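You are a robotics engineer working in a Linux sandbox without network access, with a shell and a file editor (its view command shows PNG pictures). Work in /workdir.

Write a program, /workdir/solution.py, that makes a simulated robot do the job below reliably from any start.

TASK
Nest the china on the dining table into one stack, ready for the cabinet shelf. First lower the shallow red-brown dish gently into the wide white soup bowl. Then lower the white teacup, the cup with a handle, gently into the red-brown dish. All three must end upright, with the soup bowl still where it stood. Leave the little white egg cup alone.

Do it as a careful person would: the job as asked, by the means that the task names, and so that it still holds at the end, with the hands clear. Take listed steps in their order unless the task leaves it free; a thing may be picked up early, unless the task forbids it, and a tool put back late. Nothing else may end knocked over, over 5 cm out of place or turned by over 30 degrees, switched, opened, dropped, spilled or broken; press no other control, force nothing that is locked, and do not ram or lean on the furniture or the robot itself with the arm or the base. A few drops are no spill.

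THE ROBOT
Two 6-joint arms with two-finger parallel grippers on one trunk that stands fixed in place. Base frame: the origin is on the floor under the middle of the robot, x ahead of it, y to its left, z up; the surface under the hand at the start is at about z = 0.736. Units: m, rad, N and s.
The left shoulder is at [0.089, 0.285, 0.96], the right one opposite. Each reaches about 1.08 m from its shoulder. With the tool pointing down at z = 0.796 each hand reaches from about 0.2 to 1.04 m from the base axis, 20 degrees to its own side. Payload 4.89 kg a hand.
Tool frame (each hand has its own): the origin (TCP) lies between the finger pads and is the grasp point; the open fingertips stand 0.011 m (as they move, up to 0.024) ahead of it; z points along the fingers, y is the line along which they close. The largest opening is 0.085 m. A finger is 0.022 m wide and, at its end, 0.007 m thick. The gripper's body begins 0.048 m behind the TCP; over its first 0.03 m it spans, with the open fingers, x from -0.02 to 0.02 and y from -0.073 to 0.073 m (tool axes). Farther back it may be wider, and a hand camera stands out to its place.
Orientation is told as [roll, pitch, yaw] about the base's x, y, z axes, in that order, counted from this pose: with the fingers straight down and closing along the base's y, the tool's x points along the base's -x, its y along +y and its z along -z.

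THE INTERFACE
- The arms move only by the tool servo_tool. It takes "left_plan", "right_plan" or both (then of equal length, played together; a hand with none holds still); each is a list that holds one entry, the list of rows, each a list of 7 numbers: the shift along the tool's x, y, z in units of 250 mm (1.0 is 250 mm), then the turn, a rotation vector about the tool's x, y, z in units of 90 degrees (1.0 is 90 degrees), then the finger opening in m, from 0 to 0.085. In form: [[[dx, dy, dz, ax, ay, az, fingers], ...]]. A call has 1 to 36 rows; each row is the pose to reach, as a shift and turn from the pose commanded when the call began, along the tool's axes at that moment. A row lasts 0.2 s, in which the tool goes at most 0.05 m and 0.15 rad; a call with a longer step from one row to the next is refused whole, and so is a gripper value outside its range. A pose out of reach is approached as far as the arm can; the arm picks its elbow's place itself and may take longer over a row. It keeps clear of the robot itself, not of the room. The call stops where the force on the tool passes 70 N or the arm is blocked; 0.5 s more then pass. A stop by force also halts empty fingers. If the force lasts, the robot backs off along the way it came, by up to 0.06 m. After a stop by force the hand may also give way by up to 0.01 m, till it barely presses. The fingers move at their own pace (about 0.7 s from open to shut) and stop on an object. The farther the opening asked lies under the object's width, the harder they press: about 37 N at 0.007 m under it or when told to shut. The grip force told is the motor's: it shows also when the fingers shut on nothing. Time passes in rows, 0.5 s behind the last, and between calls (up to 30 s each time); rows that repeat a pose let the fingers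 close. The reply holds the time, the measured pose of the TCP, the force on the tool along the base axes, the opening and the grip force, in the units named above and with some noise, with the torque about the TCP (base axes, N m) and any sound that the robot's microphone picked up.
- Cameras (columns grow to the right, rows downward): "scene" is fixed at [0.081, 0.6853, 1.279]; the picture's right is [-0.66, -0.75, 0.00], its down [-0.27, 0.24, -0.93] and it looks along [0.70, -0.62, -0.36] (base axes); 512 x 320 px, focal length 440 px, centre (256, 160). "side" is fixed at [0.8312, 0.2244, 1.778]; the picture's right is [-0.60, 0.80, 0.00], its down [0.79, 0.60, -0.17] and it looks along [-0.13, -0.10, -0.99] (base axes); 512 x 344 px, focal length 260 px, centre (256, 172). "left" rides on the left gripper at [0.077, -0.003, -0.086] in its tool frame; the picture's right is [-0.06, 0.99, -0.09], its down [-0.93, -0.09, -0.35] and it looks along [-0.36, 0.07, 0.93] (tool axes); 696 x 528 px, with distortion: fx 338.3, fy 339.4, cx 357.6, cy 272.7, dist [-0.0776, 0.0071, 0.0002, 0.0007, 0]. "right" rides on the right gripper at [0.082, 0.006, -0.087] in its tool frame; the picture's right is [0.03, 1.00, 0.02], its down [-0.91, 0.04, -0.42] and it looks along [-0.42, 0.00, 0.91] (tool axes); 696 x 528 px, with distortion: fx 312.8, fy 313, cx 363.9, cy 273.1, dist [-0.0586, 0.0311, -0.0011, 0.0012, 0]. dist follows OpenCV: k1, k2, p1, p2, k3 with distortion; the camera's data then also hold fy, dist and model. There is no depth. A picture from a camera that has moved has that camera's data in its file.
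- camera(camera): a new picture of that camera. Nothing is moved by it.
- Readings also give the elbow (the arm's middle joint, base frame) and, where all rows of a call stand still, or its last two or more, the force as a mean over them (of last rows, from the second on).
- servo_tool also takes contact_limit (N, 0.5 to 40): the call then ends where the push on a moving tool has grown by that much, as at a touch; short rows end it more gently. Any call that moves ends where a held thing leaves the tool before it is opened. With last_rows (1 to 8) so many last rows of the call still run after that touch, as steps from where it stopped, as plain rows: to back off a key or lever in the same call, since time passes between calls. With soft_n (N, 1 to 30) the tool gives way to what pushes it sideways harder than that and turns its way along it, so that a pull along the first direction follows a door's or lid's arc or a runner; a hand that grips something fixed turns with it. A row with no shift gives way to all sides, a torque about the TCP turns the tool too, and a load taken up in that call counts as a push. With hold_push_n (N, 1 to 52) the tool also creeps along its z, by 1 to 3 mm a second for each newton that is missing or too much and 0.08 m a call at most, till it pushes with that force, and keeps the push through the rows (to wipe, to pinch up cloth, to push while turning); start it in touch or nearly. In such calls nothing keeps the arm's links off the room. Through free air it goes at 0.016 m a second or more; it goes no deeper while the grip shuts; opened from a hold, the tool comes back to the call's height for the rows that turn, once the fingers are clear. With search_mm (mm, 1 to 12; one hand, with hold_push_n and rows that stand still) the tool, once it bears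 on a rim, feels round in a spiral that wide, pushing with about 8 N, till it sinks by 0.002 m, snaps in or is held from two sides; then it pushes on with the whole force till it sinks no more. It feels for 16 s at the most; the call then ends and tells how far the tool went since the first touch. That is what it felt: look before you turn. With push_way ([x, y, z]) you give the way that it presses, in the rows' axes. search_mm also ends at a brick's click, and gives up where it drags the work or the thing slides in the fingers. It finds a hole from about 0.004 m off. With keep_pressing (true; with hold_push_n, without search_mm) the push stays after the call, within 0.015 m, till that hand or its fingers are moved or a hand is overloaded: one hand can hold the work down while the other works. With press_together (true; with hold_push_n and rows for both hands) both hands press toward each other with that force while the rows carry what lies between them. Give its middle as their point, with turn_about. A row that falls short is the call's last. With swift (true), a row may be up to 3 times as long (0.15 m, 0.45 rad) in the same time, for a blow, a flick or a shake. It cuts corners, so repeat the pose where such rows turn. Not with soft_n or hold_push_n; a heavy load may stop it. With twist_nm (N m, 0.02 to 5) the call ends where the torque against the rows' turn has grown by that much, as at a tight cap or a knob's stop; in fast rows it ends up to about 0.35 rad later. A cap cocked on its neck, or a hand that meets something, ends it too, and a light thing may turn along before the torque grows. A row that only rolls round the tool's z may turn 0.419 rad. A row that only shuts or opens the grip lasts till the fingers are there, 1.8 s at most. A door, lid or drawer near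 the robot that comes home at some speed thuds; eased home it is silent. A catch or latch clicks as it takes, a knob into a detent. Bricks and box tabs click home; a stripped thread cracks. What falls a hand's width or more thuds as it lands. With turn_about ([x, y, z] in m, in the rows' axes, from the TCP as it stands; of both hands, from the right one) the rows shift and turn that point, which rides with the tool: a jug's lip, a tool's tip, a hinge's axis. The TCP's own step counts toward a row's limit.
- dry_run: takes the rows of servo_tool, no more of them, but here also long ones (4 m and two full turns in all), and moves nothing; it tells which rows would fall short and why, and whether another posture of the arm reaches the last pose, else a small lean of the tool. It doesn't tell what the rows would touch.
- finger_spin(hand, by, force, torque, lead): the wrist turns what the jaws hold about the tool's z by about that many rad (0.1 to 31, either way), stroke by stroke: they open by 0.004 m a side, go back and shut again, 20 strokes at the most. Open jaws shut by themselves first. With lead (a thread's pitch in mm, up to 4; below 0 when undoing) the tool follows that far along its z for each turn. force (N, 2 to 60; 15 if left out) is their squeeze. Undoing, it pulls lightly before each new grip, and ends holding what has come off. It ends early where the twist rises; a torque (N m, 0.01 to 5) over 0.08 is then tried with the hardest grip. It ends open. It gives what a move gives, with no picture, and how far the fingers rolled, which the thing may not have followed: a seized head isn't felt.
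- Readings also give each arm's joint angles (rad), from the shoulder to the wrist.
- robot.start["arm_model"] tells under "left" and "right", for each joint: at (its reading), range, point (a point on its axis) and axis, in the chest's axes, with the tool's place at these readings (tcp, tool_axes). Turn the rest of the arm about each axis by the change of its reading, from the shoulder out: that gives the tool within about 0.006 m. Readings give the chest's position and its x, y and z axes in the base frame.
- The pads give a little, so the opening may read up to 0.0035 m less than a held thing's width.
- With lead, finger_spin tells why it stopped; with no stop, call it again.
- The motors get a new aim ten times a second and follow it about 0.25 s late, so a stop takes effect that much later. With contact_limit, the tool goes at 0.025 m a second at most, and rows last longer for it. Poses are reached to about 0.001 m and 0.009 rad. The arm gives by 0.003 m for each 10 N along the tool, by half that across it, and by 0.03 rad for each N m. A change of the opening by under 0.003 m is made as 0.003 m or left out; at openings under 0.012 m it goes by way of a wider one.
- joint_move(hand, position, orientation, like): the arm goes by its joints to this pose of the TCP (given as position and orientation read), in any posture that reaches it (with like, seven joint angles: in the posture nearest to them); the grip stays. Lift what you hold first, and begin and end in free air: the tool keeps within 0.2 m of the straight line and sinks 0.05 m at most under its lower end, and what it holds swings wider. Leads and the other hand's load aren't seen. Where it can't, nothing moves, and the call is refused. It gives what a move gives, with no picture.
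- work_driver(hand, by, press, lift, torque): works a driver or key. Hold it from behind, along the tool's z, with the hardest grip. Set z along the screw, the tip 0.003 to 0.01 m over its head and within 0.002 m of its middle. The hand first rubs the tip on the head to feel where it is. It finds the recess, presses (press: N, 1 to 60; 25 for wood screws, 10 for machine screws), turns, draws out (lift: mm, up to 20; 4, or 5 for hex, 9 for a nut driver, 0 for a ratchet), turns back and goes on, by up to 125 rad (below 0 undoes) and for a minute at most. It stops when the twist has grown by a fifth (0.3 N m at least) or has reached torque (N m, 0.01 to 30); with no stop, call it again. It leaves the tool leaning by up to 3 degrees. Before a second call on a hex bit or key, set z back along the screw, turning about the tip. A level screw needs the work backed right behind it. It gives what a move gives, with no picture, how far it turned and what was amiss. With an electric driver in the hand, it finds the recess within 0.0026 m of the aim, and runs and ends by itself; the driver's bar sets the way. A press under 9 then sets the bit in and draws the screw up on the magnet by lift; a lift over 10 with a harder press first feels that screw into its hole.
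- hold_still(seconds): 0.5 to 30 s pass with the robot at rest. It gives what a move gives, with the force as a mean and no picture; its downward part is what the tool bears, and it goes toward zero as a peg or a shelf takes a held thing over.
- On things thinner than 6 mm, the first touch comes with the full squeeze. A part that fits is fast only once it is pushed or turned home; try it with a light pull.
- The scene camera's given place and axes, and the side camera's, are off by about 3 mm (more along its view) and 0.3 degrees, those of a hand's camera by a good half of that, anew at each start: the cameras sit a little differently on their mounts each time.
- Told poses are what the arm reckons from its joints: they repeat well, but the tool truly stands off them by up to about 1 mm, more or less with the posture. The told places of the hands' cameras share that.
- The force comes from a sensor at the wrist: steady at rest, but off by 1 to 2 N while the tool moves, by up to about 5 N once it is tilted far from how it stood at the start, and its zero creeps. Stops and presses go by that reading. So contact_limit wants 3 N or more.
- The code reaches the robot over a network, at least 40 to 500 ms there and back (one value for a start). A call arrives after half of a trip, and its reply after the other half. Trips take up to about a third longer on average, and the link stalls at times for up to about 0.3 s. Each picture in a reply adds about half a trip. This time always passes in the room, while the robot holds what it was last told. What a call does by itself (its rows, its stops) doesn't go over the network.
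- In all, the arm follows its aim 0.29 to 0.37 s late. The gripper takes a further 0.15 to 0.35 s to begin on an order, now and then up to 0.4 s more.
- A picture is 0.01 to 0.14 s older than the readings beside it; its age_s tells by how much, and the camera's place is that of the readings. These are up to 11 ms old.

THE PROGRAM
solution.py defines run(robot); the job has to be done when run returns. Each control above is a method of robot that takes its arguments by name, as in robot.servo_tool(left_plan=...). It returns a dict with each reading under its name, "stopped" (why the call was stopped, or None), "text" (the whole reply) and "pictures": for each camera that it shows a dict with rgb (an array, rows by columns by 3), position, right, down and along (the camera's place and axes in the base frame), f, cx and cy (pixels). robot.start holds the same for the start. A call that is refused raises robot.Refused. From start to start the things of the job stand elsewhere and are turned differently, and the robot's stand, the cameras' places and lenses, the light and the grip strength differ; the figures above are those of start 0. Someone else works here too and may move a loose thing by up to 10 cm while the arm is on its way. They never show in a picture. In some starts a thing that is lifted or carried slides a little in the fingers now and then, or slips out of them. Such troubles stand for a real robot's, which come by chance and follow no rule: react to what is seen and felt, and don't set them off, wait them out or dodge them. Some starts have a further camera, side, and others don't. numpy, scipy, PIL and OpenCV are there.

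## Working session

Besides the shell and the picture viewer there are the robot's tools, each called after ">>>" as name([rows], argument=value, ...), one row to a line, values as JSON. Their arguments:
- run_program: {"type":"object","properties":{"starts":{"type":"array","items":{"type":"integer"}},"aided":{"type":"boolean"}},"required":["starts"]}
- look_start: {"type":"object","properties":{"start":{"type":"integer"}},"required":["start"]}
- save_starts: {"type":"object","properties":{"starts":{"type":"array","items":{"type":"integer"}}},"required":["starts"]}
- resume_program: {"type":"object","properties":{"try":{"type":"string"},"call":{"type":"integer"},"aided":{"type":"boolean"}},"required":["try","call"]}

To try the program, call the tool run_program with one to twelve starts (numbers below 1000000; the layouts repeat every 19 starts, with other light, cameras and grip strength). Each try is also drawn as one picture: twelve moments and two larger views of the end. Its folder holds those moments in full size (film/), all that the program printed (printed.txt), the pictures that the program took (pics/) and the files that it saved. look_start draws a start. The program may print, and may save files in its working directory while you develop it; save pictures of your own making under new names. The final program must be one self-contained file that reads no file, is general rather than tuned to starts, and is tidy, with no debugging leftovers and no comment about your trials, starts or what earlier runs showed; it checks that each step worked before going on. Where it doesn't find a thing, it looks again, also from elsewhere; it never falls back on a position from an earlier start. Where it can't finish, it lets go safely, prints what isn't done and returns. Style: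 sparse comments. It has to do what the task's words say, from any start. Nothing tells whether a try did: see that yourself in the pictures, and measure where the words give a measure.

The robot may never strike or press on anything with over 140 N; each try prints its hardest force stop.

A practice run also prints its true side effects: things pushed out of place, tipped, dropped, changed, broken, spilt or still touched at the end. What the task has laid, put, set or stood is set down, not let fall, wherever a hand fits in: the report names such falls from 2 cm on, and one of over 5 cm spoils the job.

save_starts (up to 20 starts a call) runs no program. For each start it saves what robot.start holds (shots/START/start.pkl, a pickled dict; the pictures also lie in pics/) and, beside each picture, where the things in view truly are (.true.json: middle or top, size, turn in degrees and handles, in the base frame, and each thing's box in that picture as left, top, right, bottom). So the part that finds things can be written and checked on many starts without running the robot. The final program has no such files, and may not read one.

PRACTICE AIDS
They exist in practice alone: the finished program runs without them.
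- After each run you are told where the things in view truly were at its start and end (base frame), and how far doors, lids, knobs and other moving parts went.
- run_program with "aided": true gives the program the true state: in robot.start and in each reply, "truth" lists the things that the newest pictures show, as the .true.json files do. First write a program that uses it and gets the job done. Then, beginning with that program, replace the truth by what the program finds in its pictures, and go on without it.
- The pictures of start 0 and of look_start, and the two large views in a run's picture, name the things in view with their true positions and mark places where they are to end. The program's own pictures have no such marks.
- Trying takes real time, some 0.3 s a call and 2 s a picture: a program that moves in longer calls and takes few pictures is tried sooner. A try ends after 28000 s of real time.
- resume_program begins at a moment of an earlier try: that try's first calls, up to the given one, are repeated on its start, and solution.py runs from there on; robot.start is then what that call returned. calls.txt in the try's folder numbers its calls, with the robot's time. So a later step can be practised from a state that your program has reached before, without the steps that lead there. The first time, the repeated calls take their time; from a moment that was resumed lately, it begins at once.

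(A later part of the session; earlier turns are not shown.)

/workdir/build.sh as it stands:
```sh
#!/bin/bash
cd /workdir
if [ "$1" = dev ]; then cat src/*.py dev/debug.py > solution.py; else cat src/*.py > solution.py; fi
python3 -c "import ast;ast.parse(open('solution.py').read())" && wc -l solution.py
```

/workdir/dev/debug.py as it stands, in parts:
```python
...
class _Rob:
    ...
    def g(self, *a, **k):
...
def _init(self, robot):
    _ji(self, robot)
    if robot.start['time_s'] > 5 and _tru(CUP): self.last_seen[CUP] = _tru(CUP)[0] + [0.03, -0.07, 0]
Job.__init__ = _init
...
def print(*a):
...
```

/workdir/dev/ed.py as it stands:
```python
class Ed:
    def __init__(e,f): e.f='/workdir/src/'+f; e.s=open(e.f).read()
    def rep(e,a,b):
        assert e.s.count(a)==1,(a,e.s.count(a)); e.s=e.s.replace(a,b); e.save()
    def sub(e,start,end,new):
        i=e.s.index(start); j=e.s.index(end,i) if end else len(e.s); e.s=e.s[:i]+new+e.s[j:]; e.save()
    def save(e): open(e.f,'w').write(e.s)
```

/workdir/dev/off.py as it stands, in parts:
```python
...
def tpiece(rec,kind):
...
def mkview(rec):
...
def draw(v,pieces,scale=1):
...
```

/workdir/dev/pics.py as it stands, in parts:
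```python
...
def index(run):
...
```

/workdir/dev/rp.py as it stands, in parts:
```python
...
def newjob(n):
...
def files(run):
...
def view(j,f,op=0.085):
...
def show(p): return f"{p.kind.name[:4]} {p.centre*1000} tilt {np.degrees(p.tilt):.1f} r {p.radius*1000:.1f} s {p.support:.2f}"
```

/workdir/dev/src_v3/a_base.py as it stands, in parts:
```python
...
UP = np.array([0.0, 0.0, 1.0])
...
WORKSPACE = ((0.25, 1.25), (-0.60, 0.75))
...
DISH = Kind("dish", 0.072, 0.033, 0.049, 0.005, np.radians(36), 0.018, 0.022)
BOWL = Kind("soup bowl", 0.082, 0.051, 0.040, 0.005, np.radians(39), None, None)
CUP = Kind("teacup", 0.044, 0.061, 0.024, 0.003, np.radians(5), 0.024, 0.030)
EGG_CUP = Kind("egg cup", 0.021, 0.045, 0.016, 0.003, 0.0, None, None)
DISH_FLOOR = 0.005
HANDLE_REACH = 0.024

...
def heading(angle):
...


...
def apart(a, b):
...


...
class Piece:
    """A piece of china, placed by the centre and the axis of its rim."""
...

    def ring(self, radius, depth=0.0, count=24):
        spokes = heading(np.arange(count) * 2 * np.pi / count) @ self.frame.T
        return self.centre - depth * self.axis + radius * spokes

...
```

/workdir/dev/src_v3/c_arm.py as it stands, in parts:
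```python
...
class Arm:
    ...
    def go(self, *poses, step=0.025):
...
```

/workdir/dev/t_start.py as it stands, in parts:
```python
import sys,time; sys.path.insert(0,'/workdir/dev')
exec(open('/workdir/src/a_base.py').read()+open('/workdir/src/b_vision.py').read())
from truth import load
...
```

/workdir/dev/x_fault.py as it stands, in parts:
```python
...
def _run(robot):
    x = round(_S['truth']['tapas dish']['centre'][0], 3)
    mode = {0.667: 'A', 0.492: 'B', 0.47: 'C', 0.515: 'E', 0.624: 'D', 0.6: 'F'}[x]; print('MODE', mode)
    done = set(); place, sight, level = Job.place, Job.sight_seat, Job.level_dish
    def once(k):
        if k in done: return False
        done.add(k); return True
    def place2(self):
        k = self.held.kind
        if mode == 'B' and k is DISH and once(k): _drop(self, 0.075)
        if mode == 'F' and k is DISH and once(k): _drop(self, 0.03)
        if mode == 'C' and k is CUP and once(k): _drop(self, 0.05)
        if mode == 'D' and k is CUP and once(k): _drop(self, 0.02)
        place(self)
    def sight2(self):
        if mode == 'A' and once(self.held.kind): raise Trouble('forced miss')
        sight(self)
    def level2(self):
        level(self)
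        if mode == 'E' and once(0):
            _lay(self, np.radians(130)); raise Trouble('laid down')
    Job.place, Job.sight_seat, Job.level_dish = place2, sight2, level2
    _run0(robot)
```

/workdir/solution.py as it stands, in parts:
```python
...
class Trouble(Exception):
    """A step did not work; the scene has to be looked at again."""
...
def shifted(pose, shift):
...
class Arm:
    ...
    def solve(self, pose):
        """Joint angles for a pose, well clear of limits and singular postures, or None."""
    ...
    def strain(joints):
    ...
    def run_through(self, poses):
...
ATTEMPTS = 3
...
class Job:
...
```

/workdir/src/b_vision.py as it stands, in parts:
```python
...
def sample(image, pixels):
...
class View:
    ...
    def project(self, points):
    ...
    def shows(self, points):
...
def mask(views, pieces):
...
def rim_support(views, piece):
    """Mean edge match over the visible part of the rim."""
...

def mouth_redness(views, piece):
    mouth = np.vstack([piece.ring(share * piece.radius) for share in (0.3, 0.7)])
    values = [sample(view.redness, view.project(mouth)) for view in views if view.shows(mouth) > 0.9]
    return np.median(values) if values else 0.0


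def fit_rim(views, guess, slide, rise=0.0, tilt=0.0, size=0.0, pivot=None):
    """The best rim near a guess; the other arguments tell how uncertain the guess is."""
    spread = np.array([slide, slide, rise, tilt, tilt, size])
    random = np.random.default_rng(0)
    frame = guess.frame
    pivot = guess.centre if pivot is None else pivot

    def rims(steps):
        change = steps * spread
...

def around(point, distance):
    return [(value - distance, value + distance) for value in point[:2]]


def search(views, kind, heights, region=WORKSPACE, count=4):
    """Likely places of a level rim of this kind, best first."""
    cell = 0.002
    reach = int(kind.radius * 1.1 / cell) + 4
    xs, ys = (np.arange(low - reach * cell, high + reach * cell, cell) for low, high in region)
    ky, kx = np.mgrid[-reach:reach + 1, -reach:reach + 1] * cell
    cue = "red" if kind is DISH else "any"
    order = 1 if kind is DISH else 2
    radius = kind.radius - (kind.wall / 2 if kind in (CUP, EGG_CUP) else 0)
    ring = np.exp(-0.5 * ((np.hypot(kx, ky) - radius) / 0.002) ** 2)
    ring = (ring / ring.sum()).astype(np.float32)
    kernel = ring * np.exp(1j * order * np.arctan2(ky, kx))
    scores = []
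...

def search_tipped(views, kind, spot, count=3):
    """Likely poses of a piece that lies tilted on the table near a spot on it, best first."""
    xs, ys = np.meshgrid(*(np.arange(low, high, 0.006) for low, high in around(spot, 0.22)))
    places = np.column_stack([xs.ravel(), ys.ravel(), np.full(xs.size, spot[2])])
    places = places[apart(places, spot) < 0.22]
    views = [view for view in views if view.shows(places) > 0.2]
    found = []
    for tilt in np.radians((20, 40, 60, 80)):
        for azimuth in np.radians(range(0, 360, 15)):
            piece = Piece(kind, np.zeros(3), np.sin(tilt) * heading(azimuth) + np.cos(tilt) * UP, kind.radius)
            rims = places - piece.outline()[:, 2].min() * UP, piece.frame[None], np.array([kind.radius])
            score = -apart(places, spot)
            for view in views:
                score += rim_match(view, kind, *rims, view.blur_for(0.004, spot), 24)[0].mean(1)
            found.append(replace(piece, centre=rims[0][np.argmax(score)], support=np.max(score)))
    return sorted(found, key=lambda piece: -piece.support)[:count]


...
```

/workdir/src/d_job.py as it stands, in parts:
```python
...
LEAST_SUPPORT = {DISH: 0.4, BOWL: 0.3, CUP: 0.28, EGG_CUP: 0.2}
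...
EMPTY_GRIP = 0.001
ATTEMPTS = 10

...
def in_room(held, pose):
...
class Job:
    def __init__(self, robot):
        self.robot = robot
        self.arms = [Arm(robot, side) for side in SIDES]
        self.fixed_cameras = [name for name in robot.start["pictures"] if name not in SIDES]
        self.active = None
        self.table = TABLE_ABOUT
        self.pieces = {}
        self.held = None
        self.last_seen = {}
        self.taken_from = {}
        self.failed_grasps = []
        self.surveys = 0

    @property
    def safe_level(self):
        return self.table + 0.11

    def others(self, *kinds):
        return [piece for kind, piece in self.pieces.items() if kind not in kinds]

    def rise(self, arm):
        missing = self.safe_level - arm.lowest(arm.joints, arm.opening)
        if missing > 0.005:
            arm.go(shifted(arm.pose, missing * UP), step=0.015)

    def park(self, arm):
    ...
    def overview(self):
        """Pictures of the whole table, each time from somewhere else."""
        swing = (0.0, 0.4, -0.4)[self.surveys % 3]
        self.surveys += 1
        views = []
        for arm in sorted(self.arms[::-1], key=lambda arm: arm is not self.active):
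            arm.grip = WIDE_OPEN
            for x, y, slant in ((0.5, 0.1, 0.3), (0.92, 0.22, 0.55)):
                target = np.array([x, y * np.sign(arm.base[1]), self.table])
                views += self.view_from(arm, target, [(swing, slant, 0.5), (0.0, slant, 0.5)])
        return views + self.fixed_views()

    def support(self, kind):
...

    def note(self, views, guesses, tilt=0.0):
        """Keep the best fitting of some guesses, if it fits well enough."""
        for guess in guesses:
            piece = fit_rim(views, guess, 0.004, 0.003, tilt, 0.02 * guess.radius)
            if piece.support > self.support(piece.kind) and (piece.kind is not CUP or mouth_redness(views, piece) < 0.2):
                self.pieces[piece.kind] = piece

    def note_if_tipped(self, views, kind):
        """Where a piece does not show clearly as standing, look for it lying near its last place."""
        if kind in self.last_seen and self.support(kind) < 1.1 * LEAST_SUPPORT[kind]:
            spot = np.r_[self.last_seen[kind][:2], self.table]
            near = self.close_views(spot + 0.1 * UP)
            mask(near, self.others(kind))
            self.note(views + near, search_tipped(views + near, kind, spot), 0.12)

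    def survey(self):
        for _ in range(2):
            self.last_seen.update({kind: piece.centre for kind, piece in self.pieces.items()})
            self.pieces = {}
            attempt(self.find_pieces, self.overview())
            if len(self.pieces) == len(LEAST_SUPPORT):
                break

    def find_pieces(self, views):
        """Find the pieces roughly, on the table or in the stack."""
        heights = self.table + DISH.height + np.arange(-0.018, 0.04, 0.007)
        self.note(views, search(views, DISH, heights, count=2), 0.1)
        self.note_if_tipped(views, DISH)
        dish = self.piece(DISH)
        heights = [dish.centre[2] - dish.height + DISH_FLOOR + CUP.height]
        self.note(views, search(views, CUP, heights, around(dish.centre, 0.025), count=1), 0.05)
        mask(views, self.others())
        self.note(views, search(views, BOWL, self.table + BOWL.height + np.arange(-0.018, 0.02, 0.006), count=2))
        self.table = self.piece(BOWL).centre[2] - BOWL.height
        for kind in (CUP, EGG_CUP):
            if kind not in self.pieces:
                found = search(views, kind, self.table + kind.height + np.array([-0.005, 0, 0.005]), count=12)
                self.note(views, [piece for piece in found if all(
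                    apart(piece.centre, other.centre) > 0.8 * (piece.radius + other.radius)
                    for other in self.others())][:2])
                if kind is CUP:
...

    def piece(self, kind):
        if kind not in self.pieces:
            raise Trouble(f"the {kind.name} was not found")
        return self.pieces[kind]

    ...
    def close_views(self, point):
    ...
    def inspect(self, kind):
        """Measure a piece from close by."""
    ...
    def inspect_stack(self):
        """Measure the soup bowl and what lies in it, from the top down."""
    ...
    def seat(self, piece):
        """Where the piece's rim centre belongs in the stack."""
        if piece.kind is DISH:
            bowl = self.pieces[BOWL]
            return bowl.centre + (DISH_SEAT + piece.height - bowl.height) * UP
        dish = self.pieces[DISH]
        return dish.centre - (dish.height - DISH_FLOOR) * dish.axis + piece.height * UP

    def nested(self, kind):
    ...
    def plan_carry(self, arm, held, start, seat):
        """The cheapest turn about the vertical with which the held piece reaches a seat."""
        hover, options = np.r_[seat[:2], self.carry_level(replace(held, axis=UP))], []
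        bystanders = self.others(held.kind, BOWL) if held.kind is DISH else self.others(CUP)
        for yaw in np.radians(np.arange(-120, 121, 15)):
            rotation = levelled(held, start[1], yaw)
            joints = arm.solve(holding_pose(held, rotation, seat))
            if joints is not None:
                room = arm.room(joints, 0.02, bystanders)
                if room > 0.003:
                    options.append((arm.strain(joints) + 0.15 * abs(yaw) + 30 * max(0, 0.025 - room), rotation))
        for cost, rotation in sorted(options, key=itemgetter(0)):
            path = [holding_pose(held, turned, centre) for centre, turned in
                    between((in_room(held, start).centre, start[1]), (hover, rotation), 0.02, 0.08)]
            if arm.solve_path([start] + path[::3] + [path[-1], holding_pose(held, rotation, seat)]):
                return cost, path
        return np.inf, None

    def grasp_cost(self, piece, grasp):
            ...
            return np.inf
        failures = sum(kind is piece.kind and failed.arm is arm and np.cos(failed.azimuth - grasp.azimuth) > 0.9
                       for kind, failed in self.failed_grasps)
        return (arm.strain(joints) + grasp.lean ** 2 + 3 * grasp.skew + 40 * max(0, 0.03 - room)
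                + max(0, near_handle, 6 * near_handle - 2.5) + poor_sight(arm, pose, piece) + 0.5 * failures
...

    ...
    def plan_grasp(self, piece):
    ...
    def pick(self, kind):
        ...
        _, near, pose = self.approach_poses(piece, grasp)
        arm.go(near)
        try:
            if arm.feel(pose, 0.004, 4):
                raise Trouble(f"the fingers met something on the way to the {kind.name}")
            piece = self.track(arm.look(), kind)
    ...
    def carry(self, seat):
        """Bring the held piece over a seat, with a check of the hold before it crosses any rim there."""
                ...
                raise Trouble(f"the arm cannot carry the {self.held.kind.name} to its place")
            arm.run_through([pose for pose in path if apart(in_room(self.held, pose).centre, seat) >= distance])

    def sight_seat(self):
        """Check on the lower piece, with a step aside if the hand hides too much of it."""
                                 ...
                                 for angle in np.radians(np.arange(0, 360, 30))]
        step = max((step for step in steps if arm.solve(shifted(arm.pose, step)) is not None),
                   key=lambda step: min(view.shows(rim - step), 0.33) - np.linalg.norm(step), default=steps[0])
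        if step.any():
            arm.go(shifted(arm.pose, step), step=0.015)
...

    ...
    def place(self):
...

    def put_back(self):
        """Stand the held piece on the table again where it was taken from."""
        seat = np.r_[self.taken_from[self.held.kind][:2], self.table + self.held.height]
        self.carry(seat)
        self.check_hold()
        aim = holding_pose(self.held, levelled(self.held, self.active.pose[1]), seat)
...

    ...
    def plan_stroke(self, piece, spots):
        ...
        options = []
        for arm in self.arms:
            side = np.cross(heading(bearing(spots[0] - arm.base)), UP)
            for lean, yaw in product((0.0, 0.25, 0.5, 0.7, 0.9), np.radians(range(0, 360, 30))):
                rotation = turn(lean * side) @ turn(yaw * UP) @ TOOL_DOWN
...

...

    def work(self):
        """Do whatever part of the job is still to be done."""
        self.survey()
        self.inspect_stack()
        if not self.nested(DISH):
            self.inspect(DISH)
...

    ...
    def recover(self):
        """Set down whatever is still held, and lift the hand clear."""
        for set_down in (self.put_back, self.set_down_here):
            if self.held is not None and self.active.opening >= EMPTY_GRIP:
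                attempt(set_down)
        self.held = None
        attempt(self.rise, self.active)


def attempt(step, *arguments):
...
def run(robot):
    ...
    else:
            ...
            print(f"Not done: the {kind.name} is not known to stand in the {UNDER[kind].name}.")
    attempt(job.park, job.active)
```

```bash
cd /workdir && python3 - <<'E'
exec(open('dev/ed.py').read())
v=Ed('b_vision.py')
v.sub('def mouth_redness(','def fit_rim(','''def red_inside(views, piece):
    mouth = np.vstack([piece.ring(share * piece.radius) for share in (0.25, 0.5)])
    values = [sample(view.redness, view.project(mouth)) for view in views if view.shows(mouth) > 0.9]
    return bool(values) and np.median(values) > 0.22


''')
v.sub('def search_tipped(','    views = [view for','''def search_tipped(views, kind, spot, distance, count=3):
    """Likely poses of a piece that rests at any tilt on the surface round a spot, best first."""
    xs, ys = np.meshgrid(*(np.arange(low, high, 0.006) for low, high in around(spot, distance)))
    places = np.column_stack([xs.ravel(), ys.ravel(), np.full(xs.size, spot[2])])
    places = places[apart(places, spot) < distance]
''')
v.rep('''    for tilt in np.radians((20, 40, 60, 80)):
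        for azimuth in np.radians(range(0, 360, 15)):
            piece = Piece(kind, np.zeros(3), np.sin(tilt) * heading(azimuth) + np.cos(tilt) * UP, kind.radius)
''','''    for tilt in np.radians(range(0, 90, 20)):
        for azimuth in np.radians(range(0, 360, 15) if tilt else [0]):
            axis = np.sin(tilt) * heading(azimuth) + np.cos(tilt) * UP
            piece = Piece(kind, np.zeros(3), axis, kind.radius)
''')
v.rep('''def around(point, distance):
    return [(value - distance, value + distance) for value in point[:2]]


''','')
v.rep("(np.arange(low, high, 0.006) for low, high in around(spot, distance))","(value + np.arange(-distance, distance, 0.006) for value in spot[:2])")
v.rep("def search(views, kind, heights, region=WORKSPACE, count=4):","def search(views, kind, heights, count):")
v.rep("for low, high in region)","for low, high in WORKSPACE)")
a=Ed('a_base.py')
a.rep('''    def ring(self''','''    @property
    def floor(self):
        return self.centre - (self.height - self.kind.wall) * self.axis

    def ring(self''')
a.rep("DISH_FLOOR = 0.005\n","")
j=Ed('d_job.py')
j.sub('    def note(self','    def piece(self','''    def note(self, views, guesses, tilt=0.0):
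        """Keep the best fitting of some guesses, if it fits well enough."""
        for guess in guesses:
            kind, piece = guess.kind, fit_rim(views, guess, 0.004, 0.003, tilt, 0.02 * guess.radius)
            if piece.support > self.support(kind) and not (kind is CUP and red_inside(views, piece)):
                self.pieces[kind] = piece

    def note_if_tipped(self, views, kind):
        """Where a piece does not show clearly as standing, look for it lying near its last place."""
        if kind in self.last_touched and self.support(kind) < 1.1 * LEAST_SUPPORT[kind]:
            spot = np.r_[self.last_touched[kind][:2], self.table]
            near = self.close_views(spot + 0.1 * UP)
            mask(near, self.others(kind))
            self.note(views + near, search_tipped(views + near, kind, spot, 0.22), 0.12)

    def survey(self):
        for _ in range(2):
            self.pieces = {}
            attempt(self.find_pieces, self.overview())
            if len(self.pieces) == len(LEAST_SUPPORT):
                break

    def rim_heights(self, kind, below, above):
        return self.table + kind.height + np.arange(-below, above + 0.001, 0.006)

    def find_pieces(self, views):
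        """Find the pieces roughly, on the table or in the stack."""
        self.note(views, search(views, DISH, self.rim_heights(DISH, 0.018, 0.036), 2), 0.1)
        self.note_if_tipped(views, DISH)
        dish = self.piece(DISH)
        if not red_inside(views, dish):
            more = views + self.close_views(dish.centre)
            self.note(more, search_tipped(more, CUP, dish.floor, 0.08), 0.12)
        mask(views, self.others())
        self.note(views, search(views, BOWL, self.rim_heights(BOWL, 0.018, 0.018), 3))
        self.table = self.piece(BOWL).centre[2] - BOWL.height
        for kind in (CUP, EGG_CUP):
            free = [piece for piece in search(views, kind, self.rim_heights(kind, 0.006, 0.006), 12)
                    if all(apart(piece.centre, other.centre) > 0.8 * (piece.radius + other.radius)
                           for other in self.others(kind))]
            self.note(views, free[:2])
            self.note_if_tipped(views, kind)

''')
j.rep("self.last_seen = {}","self.last_touched = {}")
j.rep('''        dish = self.pieces[DISH]
        return dish.centre - (dish.height - DISH_FLOOR) * dish.axis + piece.height * UP
''','''        return self.pieces[DISH].floor + piece.height * UP
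''')
j.rep('''        arm.go(near)
        try:
''','''        arm.go(near)
        self.last_touched[kind] = piece.centre
        try:
''')
j.rep('''        for set_down in (self.put_back, self.set_down_here):
            if self.held is not None and self.active.opening >= EMPTY_GRIP:
                attempt(set_down)
''','''        for set_down in (self.put_back, self.set_down_here):
            if self.held is not None:
                self.last_touched[self.held.kind] = in_room(self.held, self.active.pose).centre
                if self.active.opening >= EMPTY_GRIP:
                    attempt(set_down)
''')
j.rep('''    def work(self):
        """Do whatever part of the job is still to be done."""
        self.survey()
        self.inspect_stack()
''','''    def cup_in_the_way(self):
        return (apart(self.piece(CUP).centre, self.piece(DISH).centre) < 0.09
                and not (self.nested(DISH) and self.nested(CUP)))

    def work(self):
        """Do whatever part of the job is still to be done."""
        self.survey()
        self.inspect_stack()
        if CUP in self.pieces and self.cup_in_the_way():
            self.inspect(CUP)
            self.pick(CUP)
            self.put_back()
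            self.inspect_stack()
''')
E
sed -i 's/self.last_seen\[CUP\] = _tru(CUP)\[0\] + \[0.03, -0.07, 0\]/self.last_touched[CUP] = _tru(CUP)[0] + [0.03, -0.07, 0]/' dev/debug.py
grep -n "DISH_FLOOR\|last_seen\|around(\|mouth_redness" src/*.py
cat > /tmp/e.py <<'E'
exec(open('/workdir/dev/rp.py').read())
import itertools
for run,n in (('017_start2',2),('017_start6',6)):
    I=index(run); Gs=[(ph,list(G)) for ph,G in itertools.groupby(I,key=lambda r:tuple(r['phase']))]
    for k,(ph,G) in enumerate(Gs[:-1]):
        if ph!=('survey',): continue
        d=tpiece(G[5],DISH); c=tpiece(G[5],CUP)
        if apart(d.centre,c.centre)>.06: continue
        j=newjob(n); j.close_views=lambda p:[mkview(g) for g in Gs[k+1][1][:3]]
        t=time.time(); j.find_pieces([mkview(g) for g in G[:6]]); t=time.time()-t
        print(run,'true',G[5]['truth']['teacup']['centre'],G[5]['truth']['teacup']['tilt'],'|',show(j.pieces[CUP]),f'{t:.0f}s')
        j.inspect_stack(); j.inspect(CUP); g=j.plan_grasp(j.pieces[CUP])
        print('   ',show(j.pieces[CUP]),j.cup_in_the_way(),g and (g.arm.side,np.degrees(g[1:4]),round(j.grasp_cost(j.pieces[CUP],g),1)))
E
python3 /tmp/e.py
```

```text
017_start2 true [0.817, 0.108, 0.797] 48 | teac [802.4  85.7 811.7] tilt 47.9 r 42.5 s 0.31 16s
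    teac [802.1  86.9 815.7] tilt 48.2 r 42.9 s 0.52 True ('left', array([15.,  0.,  0.]), np.float64(0.1))
017_start2 true [0.815, 0.107, 0.802] 60 | teac [804.4  85.5 810.1] tilt 68.4 r 39.6 s 0.31 15s
    teac [802.9  86.5 813.9] tilt 71.0 r 42.8 s 0.38 True ('left', array([345., -15.,   0.]), np.float64(0.2))
017_start2 true [0.815, 0.107, 0.802] 60 | teac [803.2  86.3 810.4] tilt 70.4 r 40.7 s 0.32 15s
    teac [803.3  86.6 812.9] tilt 71.5 r 43.0 s 0.38 True ('left', array([345., -15.,   0.]), np.float64(0.2))
017_start6 true [0.843, 0.063, 0.789] 51 | teac [810.6  57.2 828.6] tilt 27.1 r 42.3 s 0.26 14s
    teac [820.   57.6 814.1] tilt 50.4 r 44.4 s 0.48 True ('left', array([300.,   0.,   0.]), np.float64(0.1))
017_start6 true [0.843, 0.062, 0.793] 65 | teac [819.5  62.3 812.8] tilt 71.2 r 42.1 s 0.44 15s
    teac [819.9  62.  814.8] tilt 71.7 r 43.1 s 0.48 True ('left', array([15., 15.,  0.]), np.float64(0.2))
017_start6 true [0.843, 0.062, 0.793] 65 | teac [819.3  62.  813.7] tilt 71.2 r 41.8 s 0.43 15s
    teac [819.8  61.6 815.4] tilt 71.7 r 43.2 s 0.49 True ('left', array([285., -15.,   0.]), np.float64(0.2))
017_start6 true [0.843, 0.062, 0.793] 65 | teac [819.6  62.6 813.9] tilt 71.5 r 42.1 s 0.41 15s
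    teac [819.8  61.6 814.8] tilt 72.0 r 43.2 s 0.48 True ('left', array([285., -15.,   0.]), np.float64(0.2))
```

```bash
cd /workdir; python3 - <<'E'
s=open('dev/x_fault.py').read()
s=s.replace("0.667: 'A'","0.667: 'G'")
s=s.replace("    Job.place, Job.sight_seat, Job.level_dish =","""    conf = Job.confirm
    def conf2(self, *k):
        if mode == 'G' and once(k): raise Trouble('forced doubt')
        conf(self, *k)
    Job.confirm = conf2
    Job.place, Job.sight_seat, Job.level_dish =""")
open('dev/x_fault.py','w').write(s)
E
./build.sh dev && cat dev/x_fault.py >> solution.py && sed -i 's/^ATTEMPTS = 10/ATTEMPTS = 6/' solution.py
```

```text
1242 solution.py
```

>>> run_program(starts=[0,2,6], aided=true)

```text
start 0: the program ran to its end; ended at 303 s after 132 calls; force stops 0; side effects: none; picture: runs/022_start0/film.png
truly, at the start (base frame, m): tapas dish middle [0.667, -0.042, 0.753], turned 40.0 degrees; soup bowl top [0.794, 0.139, 0.741], turned 55.0 degrees; teacup middle [0.998, 0.38, 0.767], turned -40.0 degrees; terracotta dish top [0.667, -0.042, 0.741], turned 40.0 degrees
truly, at the end (base frame, m): tapas dish middle [0.794, 0.138, 0.773], turned 43.0 degrees; soup bowl top [0.794, 0.138, 0.741], turned 54.0 degrees; teacup middle [0.803, 0.129, 0.792], turned -51.0 degrees; terracotta dish top [0.795, 0.138, 0.761], turned 43.0 degrees
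MODE G
Trouble: forced doubt.
Trouble: forced doubt.
Done: the dish stands in the soup bowl and the teacup in the dish.
END 303.1 tapa [0.794, 0.138, 0.773] t1 teac [0.803, 0.129, 0.792] t1 soup [0.794, 0.138, 0.762] t0

start 2: the program ran to its end; ended at 712 s after 306 calls; force stops 0; side effects: teacup tipped; picture: runs/022_start2/film.png
truly, at the start (base frame, m): tapas dish middle [0.47, -0.083, 0.754], turned 127.0 degrees; soup bowl top [0.809, 0.079, 0.742], turned 51.0 degrees; teacup middle [1.096, 0.319, 0.768], turned 112.0 degrees; terracotta dish top [0.47, -0.083, 0.742], turned 127.0 degrees; soup bowl middle [0.809, 0.079, 0.763], turned 51.0 degrees
truly, at the end (base frame, m): tapas dish middle [0.814, 0.076, 0.775], turned 142.0 degrees; soup bowl top [0.817, 0.078, 0.742], turned 51.0 degrees; teacup middle [0.827, 0.088, 0.799], turned 161.0 degrees; terracotta dish top [0.812, 0.075, 0.763], turned 142.0 degrees
MODE C
Trouble: the dish has moved.
DROPPED tapa [0.808, 0.076, 0.775] t9 teac [0.824, 0.088, 0.802] t52 soup [0.811, 0.078, 0.763] t0
Trouble: forced drop.
Trouble: the arm cannot carry the teacup to its place.
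Trouble: the arm cannot carry the teacup to its place.
Trouble: the teacup is not where it was expected.
Trouble: the arm cannot carry the teacup to its place.
Trouble: the arm cannot carry the teacup to its place.
Trouble: the arm cannot carry the teacup to its place.
Trouble: the arm cannot carry the teacup to its place.
Not done: the teacup is not known to stand in the dish.
END 711.8 tapa [0.814, 0.076, 0.775] t10 teac [0.827, 0.088, 0.799] t51 soup [0.817, 0.078, 0.763] t0

start 6: the program ran to its end; ended at 854 s after 339 calls; force stops 0; side effects: none; picture: runs/022_start6/film.png
truly, at the start (base frame, m): tapas dish middle [0.624, 0.04, 0.752], turned 18.0 degrees; soup bowl top [0.847, 0.075, 0.74], turned 20.0 degrees; teacup middle [0.956, -0.089, 0.766], turned 89.0 degrees; terracotta dish top [0.624, 0.04, 0.74], turned 18.0 degrees; soup bowl middle [0.847, 0.075, 0.761], turned 20.0 degrees; egg cup middle [0.881, -0.155, 0.757], turned -32.0 degrees
truly, at the end (base frame, m): tapas dish middle [0.845, 0.073, 0.774], turned 18.0 degrees; soup bowl top [0.845, 0.075, 0.74], turned 19.0 degrees; teacup middle [0.849, 0.082, 0.792], turned 32.0 degrees; terracotta dish top [0.845, 0.073, 0.762], turned 18.0 degrees
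MODE D
DROPPED tapa [0.844, 0.08, 0.774] t12 teac [0.84, 0.063, 0.789] t51 soup [0.845, 0.075, 0.761] t0
Trouble: forced drop.
Trouble: the arm cannot carry the teacup to its place.
Trouble: the arm cannot carry the teacup to its place.
Trouble: the arm cannot carry the teacup to its place.
Trouble: the arm cannot carry the teacup to its place.
Trouble: the arm cannot carry the teacup to its place.
Trouble: the arm cannot carry the teacup to its place.
Done: the dish stands in the soup bowl and the teacup in the dish.
END 854.0 tapa [0.845, 0.073, 0.774] t3 teac [0.849, 0.082, 0.792] t3 soup [0.845, 0.075, 0.761] t0
```

```bash
cd /workdir && python3 - <<'E'
exec(open('dev/ed.py').read())
j=Ed('d_job.py')
j.sub('    def put_back(self','        self.carry(seat)\n','''    def free_spot(self):
        """A seat on the table, between the soup bowl and the places that pieces were taken from."""
        arm, held, bowl = self.active, self.held, self.pieces[BOWL]
        options = []
        for place, share in product(self.taken_from.values(), (1.0, 0.8, 0.6)):
            seat = np.r_[(bowl.centre + share * (place - bowl.centre))[:2], self.table + held.height]
            gap = min(apart(seat, other.centre) - other.radius - held.radius for other in self.others(held.kind))
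            cost, path = self.plan_carry(arm, held, arm.pose, seat)
            if path and gap > 0.005:
                options.append((cost + 50 * max(0, 0.06 - gap), seat))
        if not options:
            raise Trouble(f"there is no free spot for the {held.kind.name} within reach")
        return min(options, key=itemgetter(0))[1]

    def put_back(self):
        seat = self.free_spot()
''')
E
./build.sh dev && cat dev/x_fault.py >> solution.py && sed -i 's/^ATTEMPTS = 10/ATTEMPTS = 6/' solution.py;  dev/lg.sh 022_start2 "cannot carry" 22 6 | cut -c1-120
```

```text
1255 solution.py
 fit#146 egg v6 err [-0.2 -0.2 -2.1] tt 0 tilt 0.0 r 20.8 s 0.43 d [-0.2 -1.2 -0.7]
 fit#146 egg v6 err [-634.7 242. 0.5] tt 0 tilt 0.0 r 20.9 s 0.05 d [ 3.3 -3. 7.9]
inspect_stack #146 t=304.1 l op 0.0853 | [0.808,0.076,0.775] t9 teac [0.824,0.088,0.802] t52 soup [0.811,0.078,0.763] t0
 fit#152 teac v3 err [ -3.8 -23.4 -21.8] tt 52 tilt 49.5 r 41.8 s 0.47 d [-2.1 -0.4 1.2]
 fit#152 teac v3 err [ -3.6 -23.2 -21.7] tt 52 tilt 49.4 r 42.0 s 0.47 d [0.3 0.1 0.1]
 fit#152 dish v3 err [ 0.6 -0. -1.7] tt 9 tilt 8.2 r 70.5 s 0.86 d [-1.4 -1.4 3.6]
 fit#152 dish v3 err [ 0.6 -0. -1.7] tt 9 tilt 8.1 r 70.5 s 0.86 d [-0. 0. 0.]
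 fit#152 soup v3 err [-0.9 -0.4 -0.5] tt 0 tilt 0.0 r 79.4 s 0.65 d [-0.3 -1.7 4.4]
 fit#152 soup v3 err [-0.9 -0.4 -0.5] tt 0 tilt 0.0 r 79.4 s 0.65 d [-0. 0. 0.]
inspect #152 t=334.7 l op 0.0853 | [0.808,0.076,0.775] t9 teac [0.824,0.088,0.802] t52 soup [0.811,0.078,0.763] t0
 fit#158 teac v3 err [ -3.1 -22. -25.2] tt 52 tilt 52.7 r 42.8 s 0.39 d [ 0.5 1.3 -3.5]
 fit#158 teac v3 err [ -3.1 -22.2 -25.5] tt 52 tilt 52.6 r 42.7 s 0.39 d [ 0. -0.2 -0.3]
 handle 151 true 148.0
plan_grasp #158 t=343.7 l op 0.0853 | [0.808,0.076,0.775] t9 teac [0.824,0.088,0.802] t52 soup [0.811,0.078,0.763] t0
 grasp left [ 60. -15.] 1
 fit#160 teac v1 err [ 1.4 -20.7 -25.5] tt 52 tilt 52.6 r 45.2 s 0.62 d [4.5 1.5 0. ]
 fit#162 teac v1 err [ 1.7 -20.6 -25.5] tt 52 tilt 52.6 r 45.3 s 0.54 d [0.3 0.1 0. ]
 fit#165 teac v1 err [ 2.1 -22.2 -25.5] tt 52 tilt 52.6 r 46.1 s 0.58 d [ 0.4 -1.5 0. ]
 grip#166 0.0000 -> 0.0084 f 37.0 | [0.812,0.075,0.775] t10 teac [0.828,0.086,0.801] t54 soup [0.815,0.078,0.763] t0
put_back #167 t=362.1 l op 0.0084 | [0.812,0.075,0.775] t10 teac [0.828,0.086,0.865] t54 soup [0.815,0.078,0.763] t0
check_hold #167 t=362.1 l op 0.0084 | [0.812,0.075,0.775] t10 teac [0.828,0.086,0.865] t54 soup [0.815,0.078,0.763] t0
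 fit#168 teac v1 err [ -0.9 -22.9 -20.4] tt 54 tilt 53.2 r 42.6 s 0.62 d [ 2.5 -2.7 2.2]
Trouble: the arm cannot carry the teacup to its place.
recover #168 t=362.1 l op 0.0084 | [0.812,0.075,0.775] t10 teac [0.828,0.086,0.865] t54 soup [0.815,0.078,0.763] t0
put_back #168 t=362.1 l op 0.0084 | [0.812,0.075,0.775] t10 teac [0.828,0.086,0.865] t54 soup [0.815,0.078,0.763] t0
check_hold #168 t=362.1 l op 0.0084 | [0.812,0.075,0.775] t10 teac [0.828,0.086,0.865] t54 soup [0.815,0.078,0.763] t0
 fit#169 teac v1 err [ -0.8 -23. -20.3] tt 54 tilt 53.2 r 42.6 s 0.62 d [ 0. -0.1 0.1]
Trouble: the arm cannot carry the teacup to its place.
set_down_here #169 t=362.1 l op 0.0084 | [0.812,0.075,0.775] t10 teac [0.828,0.086,0.865] t54 soup [0.815,0.078,0.763] t
```

>>> run_program(starts=[2,6,21,25], aided=true)

```text
start 2: the program ran to its end; ended at 403 s after 200 calls; force stops 0; side effects: none; picture: runs/023_start2/film.png
truly, at the start (base frame, m): tapas dish middle [0.47, -0.083, 0.754], turned 127.0 degrees; soup bowl top [0.809, 0.079, 0.742], turned 51.0 degrees; teacup middle [1.096, 0.319, 0.768], turned 112.0 degrees; terracotta dish top [0.47, -0.083, 0.742], turned 127.0 degrees; soup bowl middle [0.809, 0.079, 0.763], turned 51.0 degrees
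truly, at the end (base frame, m): tapas dish middle [0.809, 0.078, 0.775], turned 135.0 degrees; soup bowl top [0.809, 0.078, 0.742], turned 51.0 degrees; teacup middle [0.805, 0.086, 0.794], turned 82.0 degrees; terracotta dish top [0.809, 0.079, 0.763], turned 135.0 degrees
MODE C
DROPPED tapa [0.806, 0.076, 0.775] t8 teac [0.826, 0.107, 0.796] t51 soup [0.809, 0.078, 0.763] t0
Trouble: forced drop.
Done: the dish stands in the soup bowl and the teacup in the dish.
END 403.0 tapa [0.809, 0.078, 0.775] t1 teac [0.805, 0.086, 0.794] t1 soup [0.809, 0.078, 0.763] t0

start 6: the program ran to its end; ended at 441 s after 192 calls; force stops 0; side effects: none; picture: runs/023_start6/film.png
truly, at the start (base frame, m): tapas dish middle [0.624, 0.04, 0.752], turned 18.0 degrees; soup bowl top [0.847, 0.075, 0.74], turned 20.0 degrees; teacup middle [0.956, -0.089, 0.766], turned 89.0 degrees; terracotta dish top [0.624, 0.04, 0.74], turned 18.0 degrees; soup bowl middle [0.847, 0.075, 0.761], turned 20.0 degrees; egg cup middle [0.881, -0.155, 0.757], turned -32.0 degrees
truly, at the end (base frame, m): tapas dish middle [0.846, 0.073, 0.774], turned 18.0 degrees; soup bowl top [0.846, 0.074, 0.74], turned 19.0 degrees; teacup middle [0.845, 0.086, 0.792], turned 78.0 degrees; terracotta dish top [0.846, 0.073, 0.762], turned 18.0 degrees
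MODE D
DROPPED tapa [0.844, 0.079, 0.774] t11 teac [0.847, 0.062, 0.79] t53 soup [0.846, 0.074, 0.761] t0
Trouble: forced drop.
Done: the dish stands in the soup bowl and the teacup in the dish.
END 440.6 tapa [0.846, 0.073, 0.774] t3 teac [0.845, 0.086, 0.792] t3 soup [0.846, 0.074, 0.761] t0

start 21: the program ran to its end; ended at 417 s after 204 calls; force stops 0; side effects: none; picture: runs/023_start21/film.png
truly, at the start (base frame, m): tapas dish middle [0.47, -0.083, 0.754], turned 127.0 degrees; soup bowl top [0.809, 0.079, 0.742], turned 51.0 degrees; teacup middle [1.096, 0.319, 0.768], turned 112.0 degrees; terracotta dish top [0.47, -0.083, 0.742], turned 127.0 degrees; soup bowl middle [0.809, 0.079, 0.763], turned 51.0 degrees
truly, at the end (base frame, m): tapas dish middle [0.808, 0.081, 0.774], turned 129.0 degrees; soup bowl top [0.808, 0.081, 0.742], turned 51.0 degrees; teacup middle [0.806, 0.092, 0.793], turned 102.0 degrees; terracotta dish top [0.809, 0.081, 0.762], turned 129.0 degrees
MODE C
DROPPED tapa [0.807, 0.08, 0.775] t5 teac [0.82, 0.112, 0.798] t54 soup [0.808, 0.081, 0.763] t0
Trouble: forced drop.
Done: the dish stands in the soup bowl and the teacup in the dish.
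END 417.0 tapa [0.808, 0.081, 0.774] t1 teac [0.806, 0.092, 0.793] t1 soup [0.808, 0.081, 0.763] t0

start 25: the program ran to its end; ended at 223 s after 113 calls; force stops 0; side effects: none; picture: runs/023_start25/film.png
truly, at the start (base frame, m): tapas dish middle [0.624, 0.04, 0.752], turned 18.0 degrees; soup bowl top [0.847, 0.075, 0.74], turned 20.0 degrees; teacup middle [0.956, -0.089, 0.766], turned 89.0 degrees; terracotta dish top [0.624, 0.04, 0.74], turned 18.0 degrees
truly, at the end (base frame, m): tapas dish middle [0.846, 0.074, 0.773], turned 31.0 degrees; soup bowl top [0.846, 0.072, 0.74], turned 21.0 degrees; teacup middle [0.844, 0.072, 0.792], turned 92.0 degrees; terracotta dish top [0.846, 0.075, 0.761], turned 31.0 degrees
MODE D
DROPPED tapa [0.846, 0.074, 0.773] t4 teac [0.844, 0.072, 0.792] t4 soup [0.846, 0.072, 0.761] t0
Trouble: forced drop.
Done: the dish stands in the soup bowl and the teacup in the dish.
END 223.1 tapa [0.846, 0.074, 0.773] t4 teac [0.844, 0.072, 0.792] t4 soup [0.846, 0.072, 0.761] t0
```

```bash
cd /workdir; cp -r src dev/src_v4; cat > dev/x_skew.py <<'E'
_pg = possible_grasps
def possible_grasps(arm, piece):
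    return [g for g in _pg(arm, piece) if piece.kind is not CUP or piece.tilt > .3 or (round(np.degrees(g.lean)) == LEAN and round(np.degrees(g.skew)) >= SKEW)]
E
cat > dev/skew.sh <<'E'
#!/bin/bash
cd /workdir; ./build.sh dev; sed -i 's/^ATTEMPTS = 10/ATTEMPTS = 2/' solution.py; echo "LEAN, SKEW = $1, $2" >> solution.py; cat dev/x_skew.py >> solution.py
E
chmod +x dev/skew.sh; dev/skew.sh 0 48
```

```text
1255 solution.py
```

>>> resume_program(try="019_start107", call=89, aided=true)

```text
start 107: the program ran to its end; ended at 330 s after 69 calls; force stops 0; side effects: none; picture: runs/024_start107/film.png
truly, at the start (base frame, m): tapas dish middle [0.669, -0.094, 0.755], turned 32.0 degrees; soup bowl top [0.82, 0.067, 0.743], turned 41.0 degrees; teacup middle [1.006, 0.015, 0.769], turned -127.0 degrees; terracotta dish top [0.669, -0.094, 0.743], turned 32.0 degrees; soup bowl middle [0.82, 0.067, 0.764], turned 41.0 degrees
truly, at the end (base frame, m): tapas dish middle [0.821, 0.065, 0.776], turned 41.0 degrees; soup bowl top [0.821, 0.066, 0.743], turned 39.0 degrees; teacup middle [0.819, 0.056, 0.796], turned -121.0 degrees; terracotta dish top [0.821, 0.065, 0.764], turned 41.0 degrees
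Done: the dish stands in the soup bowl and the teacup in the dish.
END 330.2 tapa [0.821, 0.065, 0.776] t2 teac [0.819, 0.056, 0.796] t2 soup [0.821, 0.066, 0.764] t0
```

```bash
cd /workdir && dev/skew.sh 30 40
```

```text
1255 solution.py
```

>>> resume_program(try="019_start107", call=89, aided=true)

```text
start 107: the program ran to its end; ended at 305 s after 58 calls; force stops 0; side effects: none; picture: runs/025_start107/film.png
truly, at the start (base frame, m): tapas dish middle [0.669, -0.094, 0.755], turned 32.0 degrees; soup bowl top [0.82, 0.067, 0.743], turned 41.0 degrees; teacup middle [1.006, 0.015, 0.769], turned -127.0 degrees; terracotta dish top [0.669, -0.094, 0.743], turned 32.0 degrees; soup bowl middle [0.82, 0.067, 0.764], turned 41.0 degrees
truly, at the end (base frame, m): tapas dish middle [0.821, 0.067, 0.776], turned 41.0 degrees; soup bowl top [0.821, 0.066, 0.743], turned 39.0 degrees; teacup middle [0.815, 0.055, 0.794], turned -134.0 degrees; terracotta dish top [0.821, 0.068, 0.764], turned 41.0 degrees
Done: the dish stands in the soup bowl and the teacup in the dish.
END 304.8 tapa [0.821, 0.067, 0.776] t3 teac [0.815, 0.055, 0.794] t3 soup [0.821, 0.066, 0.764] t0
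```

```bash
cd /workdir && dev/skew.sh -30 40
```

```text
1255 solution.py
```

>>> resume_program(try="019_start107", call=89, aided=true)

```text
start 107: the program ran to its end; ended at 341 s after 72 calls; force stops 0; side effects: none; picture: runs/026_start107/film.png
truly, at the start (base frame, m): tapas dish middle [0.669, -0.094, 0.755], turned 32.0 degrees; soup bowl top [0.82, 0.067, 0.743], turned 41.0 degrees; teacup middle [1.006, 0.015, 0.769], turned -127.0 degrees; terracotta dish top [0.669, -0.094, 0.743], turned 32.0 degrees; soup bowl middle [0.82, 0.067, 0.764], turned 41.0 degrees
truly, at the end (base frame, m): tapas dish middle [0.822, 0.066, 0.776], turned 41.0 degrees; soup bowl top [0.821, 0.066, 0.743], turned 39.0 degrees; teacup middle [0.817, 0.054, 0.796], turned -116.0 degrees; terracotta dish top [0.822, 0.067, 0.764], turned 41.0 degrees
Done: the dish stands in the soup bowl and the teacup in the dish.
END 340.7 tapa [0.822, 0.066, 0.776] t2 teac [0.817, 0.054, 0.796] t2 soup [0.821, 0.066, 0.764] t0
```

```bash
cd /workdir; python3 - <<'E'
exec(open('dev/ed.py').read())
j=Ed('d_job.py')
j.rep('''        attempt(self.rise, self.active)
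''','''        for arm in self.arms:
            attempt(self.rise, arm)
''')
j.rep('''    attempt(job.park, job.active)
''','''    for arm in job.arms:
        attempt(job.park, arm)
''')
j.rep("lift the hand clear","lift the hands clear")
j.rep('''            gap = min(apart(seat, other.centre) - other.radius - held.radius for other in self.others(held.kind))
''','''            gap = min(apart(seat, other.centre) - other.radius - held.radius
                      for other in self.others(held.kind))
''')
j.rep('''        failures = sum(kind is piece.kind and failed.arm is arm and np.cos(failed.azimuth - grasp.azimuth) > 0.9
                       for kind, failed in self.failed_grasps)
''','''        failures = sum(failed.arm is arm and np.cos(failed.azimuth - grasp.azimuth) > 0.9
                       for kind, failed in self.failed_grasps if kind is piece.kind)
''')
j.rep('''                    options.append((arm.strain(joints) + 0.15 * abs(yaw) + 30 * max(0, 0.025 - room), rotation))
''','''                    cost = arm.strain(joints) + 0.15 * abs(yaw) + 30 * max(0, 0.025 - room)
                    options.append((cost, rotation))
''')
j.rep('''            arm.run_through([pose for pose in path if apart(in_room(self.held, pose).centre, seat) >= distance])
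''','''            arm.run_through([pose for pose in path
                             if apart(in_room(self.held, pose).centre, seat) >= distance])
''')
j.rep('''        step = max((step for step in steps if arm.solve(shifted(arm.pose, step)) is not None),
                   key=lambda step: min(view.shows(rim - step), 0.33) - np.linalg.norm(step), default=steps[0])
''','''        reachable = [step for step in steps if arm.solve(shifted(arm.pose, step)) is not None]
        step = max(reachable, default=steps[0],
                   key=lambda step: min(view.shows(rim - step), 0.33) - np.linalg.norm(step))
''')
j.rep('''        views = []
        for choices in ([(0.9, 0.6, 0.27), (0.6, 0.7, 0.3), (0.4, 0.8, 0.36)],
                        [(-0.9, 0.6, 0.27), (-0.6, 0.7, 0.3), (-0.4, 0.8, 0.36)],
                        [(0.0, slant, distance) for slant in (0.0, 0.2, 0.4, 0.6) for distance in (0.24, 0.3)]):
''','''        views = []
        for choices in ([(0.9, 0.6, 0.27), (0.6, 0.7, 0.3), (0.4, 0.8, 0.36)],
                        [(-0.9, 0.6, 0.27), (-0.6, 0.7, 0.3), (-0.4, 0.8, 0.36)],
                        product([0.0], (0.0, 0.2, 0.4, 0.6), (0.24, 0.3))):
''')
E
./build.sh; awk 'length>110{print FILENAME":"FNR": "length}' src/*.py; python3 - <<'E'
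import ast,re,collections
s=open('/workdir/solution.py').read(); t=ast.parse(s)
names=[n.name for n in ast.walk(t) if isinstance(n,(ast.FunctionDef,ast.ClassDef))]+[x.id for n in t.body if isinstance(n,ast.Assign) for x in n.targets]+[a.asname or a.name for n in t.body if isinstance(n,(ast.Import,ast.ImportFrom)) for a in n.names]
print('unused',[n for n in names if len(re.findall(r'\b'+n+r'\b',s))<2])
for f in ast.walk(t):
    if isinstance(f,ast.FunctionDef):
        st={n.id for n in ast.walk(f) if isinstance(n,ast.Name) and isinstance(n.ctx,ast.Store)}|{a.arg for a in f.args.args}
        ld={n.id for n in ast.walk(f) if isinstance(n,ast.Name) and isinstance(n.ctx,ast.Load)}
        if st-ld-{'_'}: print(f.name,st-ld)
print(repr(s[-60:]))
E
export OMP_NUM_THREADS=1 OPENBLAS_NUM_THREADS=1; NV=5 python3 dev/t_survey.py
```

```text
1174 solution.py
unused ['run']
'.")\n    for arm in job.arms:\n        attempt(job.park, arm)\n'
013  19 | sou 0.48 0.00 | tea 0.34 0.33 | egg 0.37 0.08
013  20 | sou 0.59 0.00 | tea 0.52 0.24 | egg 0.40 0.12
013  21 | sou 0.51 0.00 | tea 0.39 0.00 | egg 0.40 0.06
013  22 | sou 0.45 0.21 | tea 0.44 0.00 | egg 0.40 0.19
013  23 | sou 0.61 0.29 | tea 0.51 0.00 | egg 0.48 0.15
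013  25 | sou 0.53 0.00 | tea 0.57 0.00 | egg 0.42 0.19
013  26 | sou 0.61 0.00 | tea 0.49 0.20 | egg 0.44 0.09
013  27 | sou 0.40 0.29 | tea 0.43 0.00 | egg 0.36 0.27
013  28 | sou 0.45 0.00 | tea 0.45 0.21 | egg 0.39 0.11
013  29 | sou 0.55 0.00 | tea 0.52 0.00 | egg 0.39 0.00
013  31 | sou 0.55 0.00 | tea 0.62 0.00 | egg 0.51 0.06
013  37 | sou 0.52 0.00 | tea 0.50 0.00 | egg 0.44 0.24
016   0 | sou 0.54 0.21 | tea 0.51 0.00 | egg 0.50 0.05
017   1 | sou 0.51 0.00 | tea 0.43 0.00 | egg 0.43 0.14
017   2 | sou 0.51 0.00 | tea 0.38 0.00 | egg 0.41 0.14
017   4 | sou 0.51 0.27 | tea 0.54 0.00 | egg 0.45 0.02
017   6 | sou 0.41 0.00 | tea 0.48 0.00 | egg 0.42 0.17
017   9 | sou 0.50 0.22 | tea 0.49 0.00 | egg 0.42 0.07
018 100 | sou 0.53 0.00 | tea 0.62 0.00 | egg 0.57 0.14
019 101 | sou 0.50 0.00 | tea 0.49 0.00 | egg 0.39 0.19
019 102 | sou 0.47 0.00 | tea 0.58 0.00 | egg 0.45 0.06
019 103 | sou 0.56 0.00 | tea 0.64 0.00 | egg 0.54 0.12
019 104 | sou 0.56 0.00 | tea 0.60 0.00 | egg 0.42 0.16
019 105 | sou 0.49 0.00 | tea 0.50 0.00 | egg 0.37 0.11
019 106 | sou 0.44 0.00 | tea 0.40 0.17 | egg 0.41 0.21
019 107 | sou 0.56 0.00 | tea 0.51 0.00 | egg 0.41 0.10
019 108 | sou 0.52 0.31 | tea 0.49 0.00 | egg 0.39 0.08
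019 109 | sou 0.55 0.25 | tea 0.45 0.00 | egg 0.38 0.10
019 110 | sou 0.52 0.00 | tea 0.47 0.00 | egg 0.39 0.22
019 111 | sou 0.46 0.27 | tea 0.26 0.25 | egg 0.34 0.20
019 112 | sou 0.45 0.00 | tea 0.45 0.00 | egg 0.35 0.19
```

>>> run_program(starts=[113])

```text
start 113: the program ran to its end; ended at 213 s after 106 calls; force stops 0; side effects: none; picture: runs/027_start113/film.png
truly, at the start (base frame, m): tapas dish middle [0.456, -0.155, 0.753], turned -97.0 degrees; soup bowl top [0.824, 0.029, 0.741], turned 54.0 degrees; teacup middle [1.023, 0.086, 0.767], turned 44.0 degrees; terracotta dish top [0.456, -0.155, 0.741], turned -97.0 degrees; soup bowl middle [0.824, 0.029, 0.762], turned 54.0 degrees
truly, at the end (base frame, m): tapas dish middle [0.825, 0.028, 0.773], turned -93.0 degrees; soup bowl top [0.825, 0.029, 0.741], turned 54.0 degrees; teacup middle [0.832, 0.039, 0.792], turned 50.0 degrees; terracotta dish top [0.825, 0.028, 0.761], turned -93.0 degrees
Done: the dish stands in the soup bowl and the teacup in the dish.
```

```bash
cd /workdir && cat > /tmp/a.py <<'E'
exec(open('/workdir/dev/rp.py').read())
_f=fit_rim; L=[]
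def fit_rim(v,g,*a,**k):
    p=_f(v,g,*a,**k)
    if p.kind is CUP: print('  fit',len(v),show(p),'from',g.centre*1000,round(float(g.support),2),[round(float(rim_support([x],p)),2) for x in v],[round(float(x.shows(p.ring(p.radius))),1) for x in v]); L.append(p)
    return p
j=newjob(0); I=index('013_start19'); j.find_pieces([mkview(r) for r in I[:5]]); L.clear()
j=newjob(111); F=files('019_start111')
vs=[view(j,f) for f in F[:5]]
j.find_pieces(vs); print(j.table)
cv2.imwrite('/tmp/v.png',cv2.resize(np.vstack([np.hstack([draw(v,L[:1]) for v in vs[:2]]),np.hstack([draw(v,L[:1]) for v in vs[2:4]])]),None,fx=.8,fy=.8))
E
python3 /tmp/a.py
```

```text
  fit 5 teac [994.7 391.9 789.9] tilt 0.0 r 43.2 s 0.34 from [992. 392. 791.] 0.63 [-0.0, 0.0, 0.47, 0.51, 0.09] [0.0, 0.0, 0.6, 1.0, 1.0]
  fit 5 teac [995.4 392.6 789.1] tilt 0.0 r 42.7 s 0.33 from [996. 412. 785.] 0.29 [-0.0, 0.0, 0.45, 0.49, 0.1] [0.0, 0.0, 0.6, 1.0, 1.0]
  fit 5 teac [869.9 548.6 798.9] tilt 0.0 r 44.6 s 0.26 from [866.  544.  803.9] 0.44 [0.27, 0.0, 0.0, 0.62, -0.04] [1.0, 0.0, 0.0, 0.8, 1.0]
  fit 5 teac [855.4 529.  819.5] tilt 0.0 r 43.8 s 0.25 from [856.  526.  809.9] 0.27 [0.22, 0.0, 0.0, 0.33, 0.23] [1.0, 0.0, 0.0, 0.8, 1.0]
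0.7428952619256026
```

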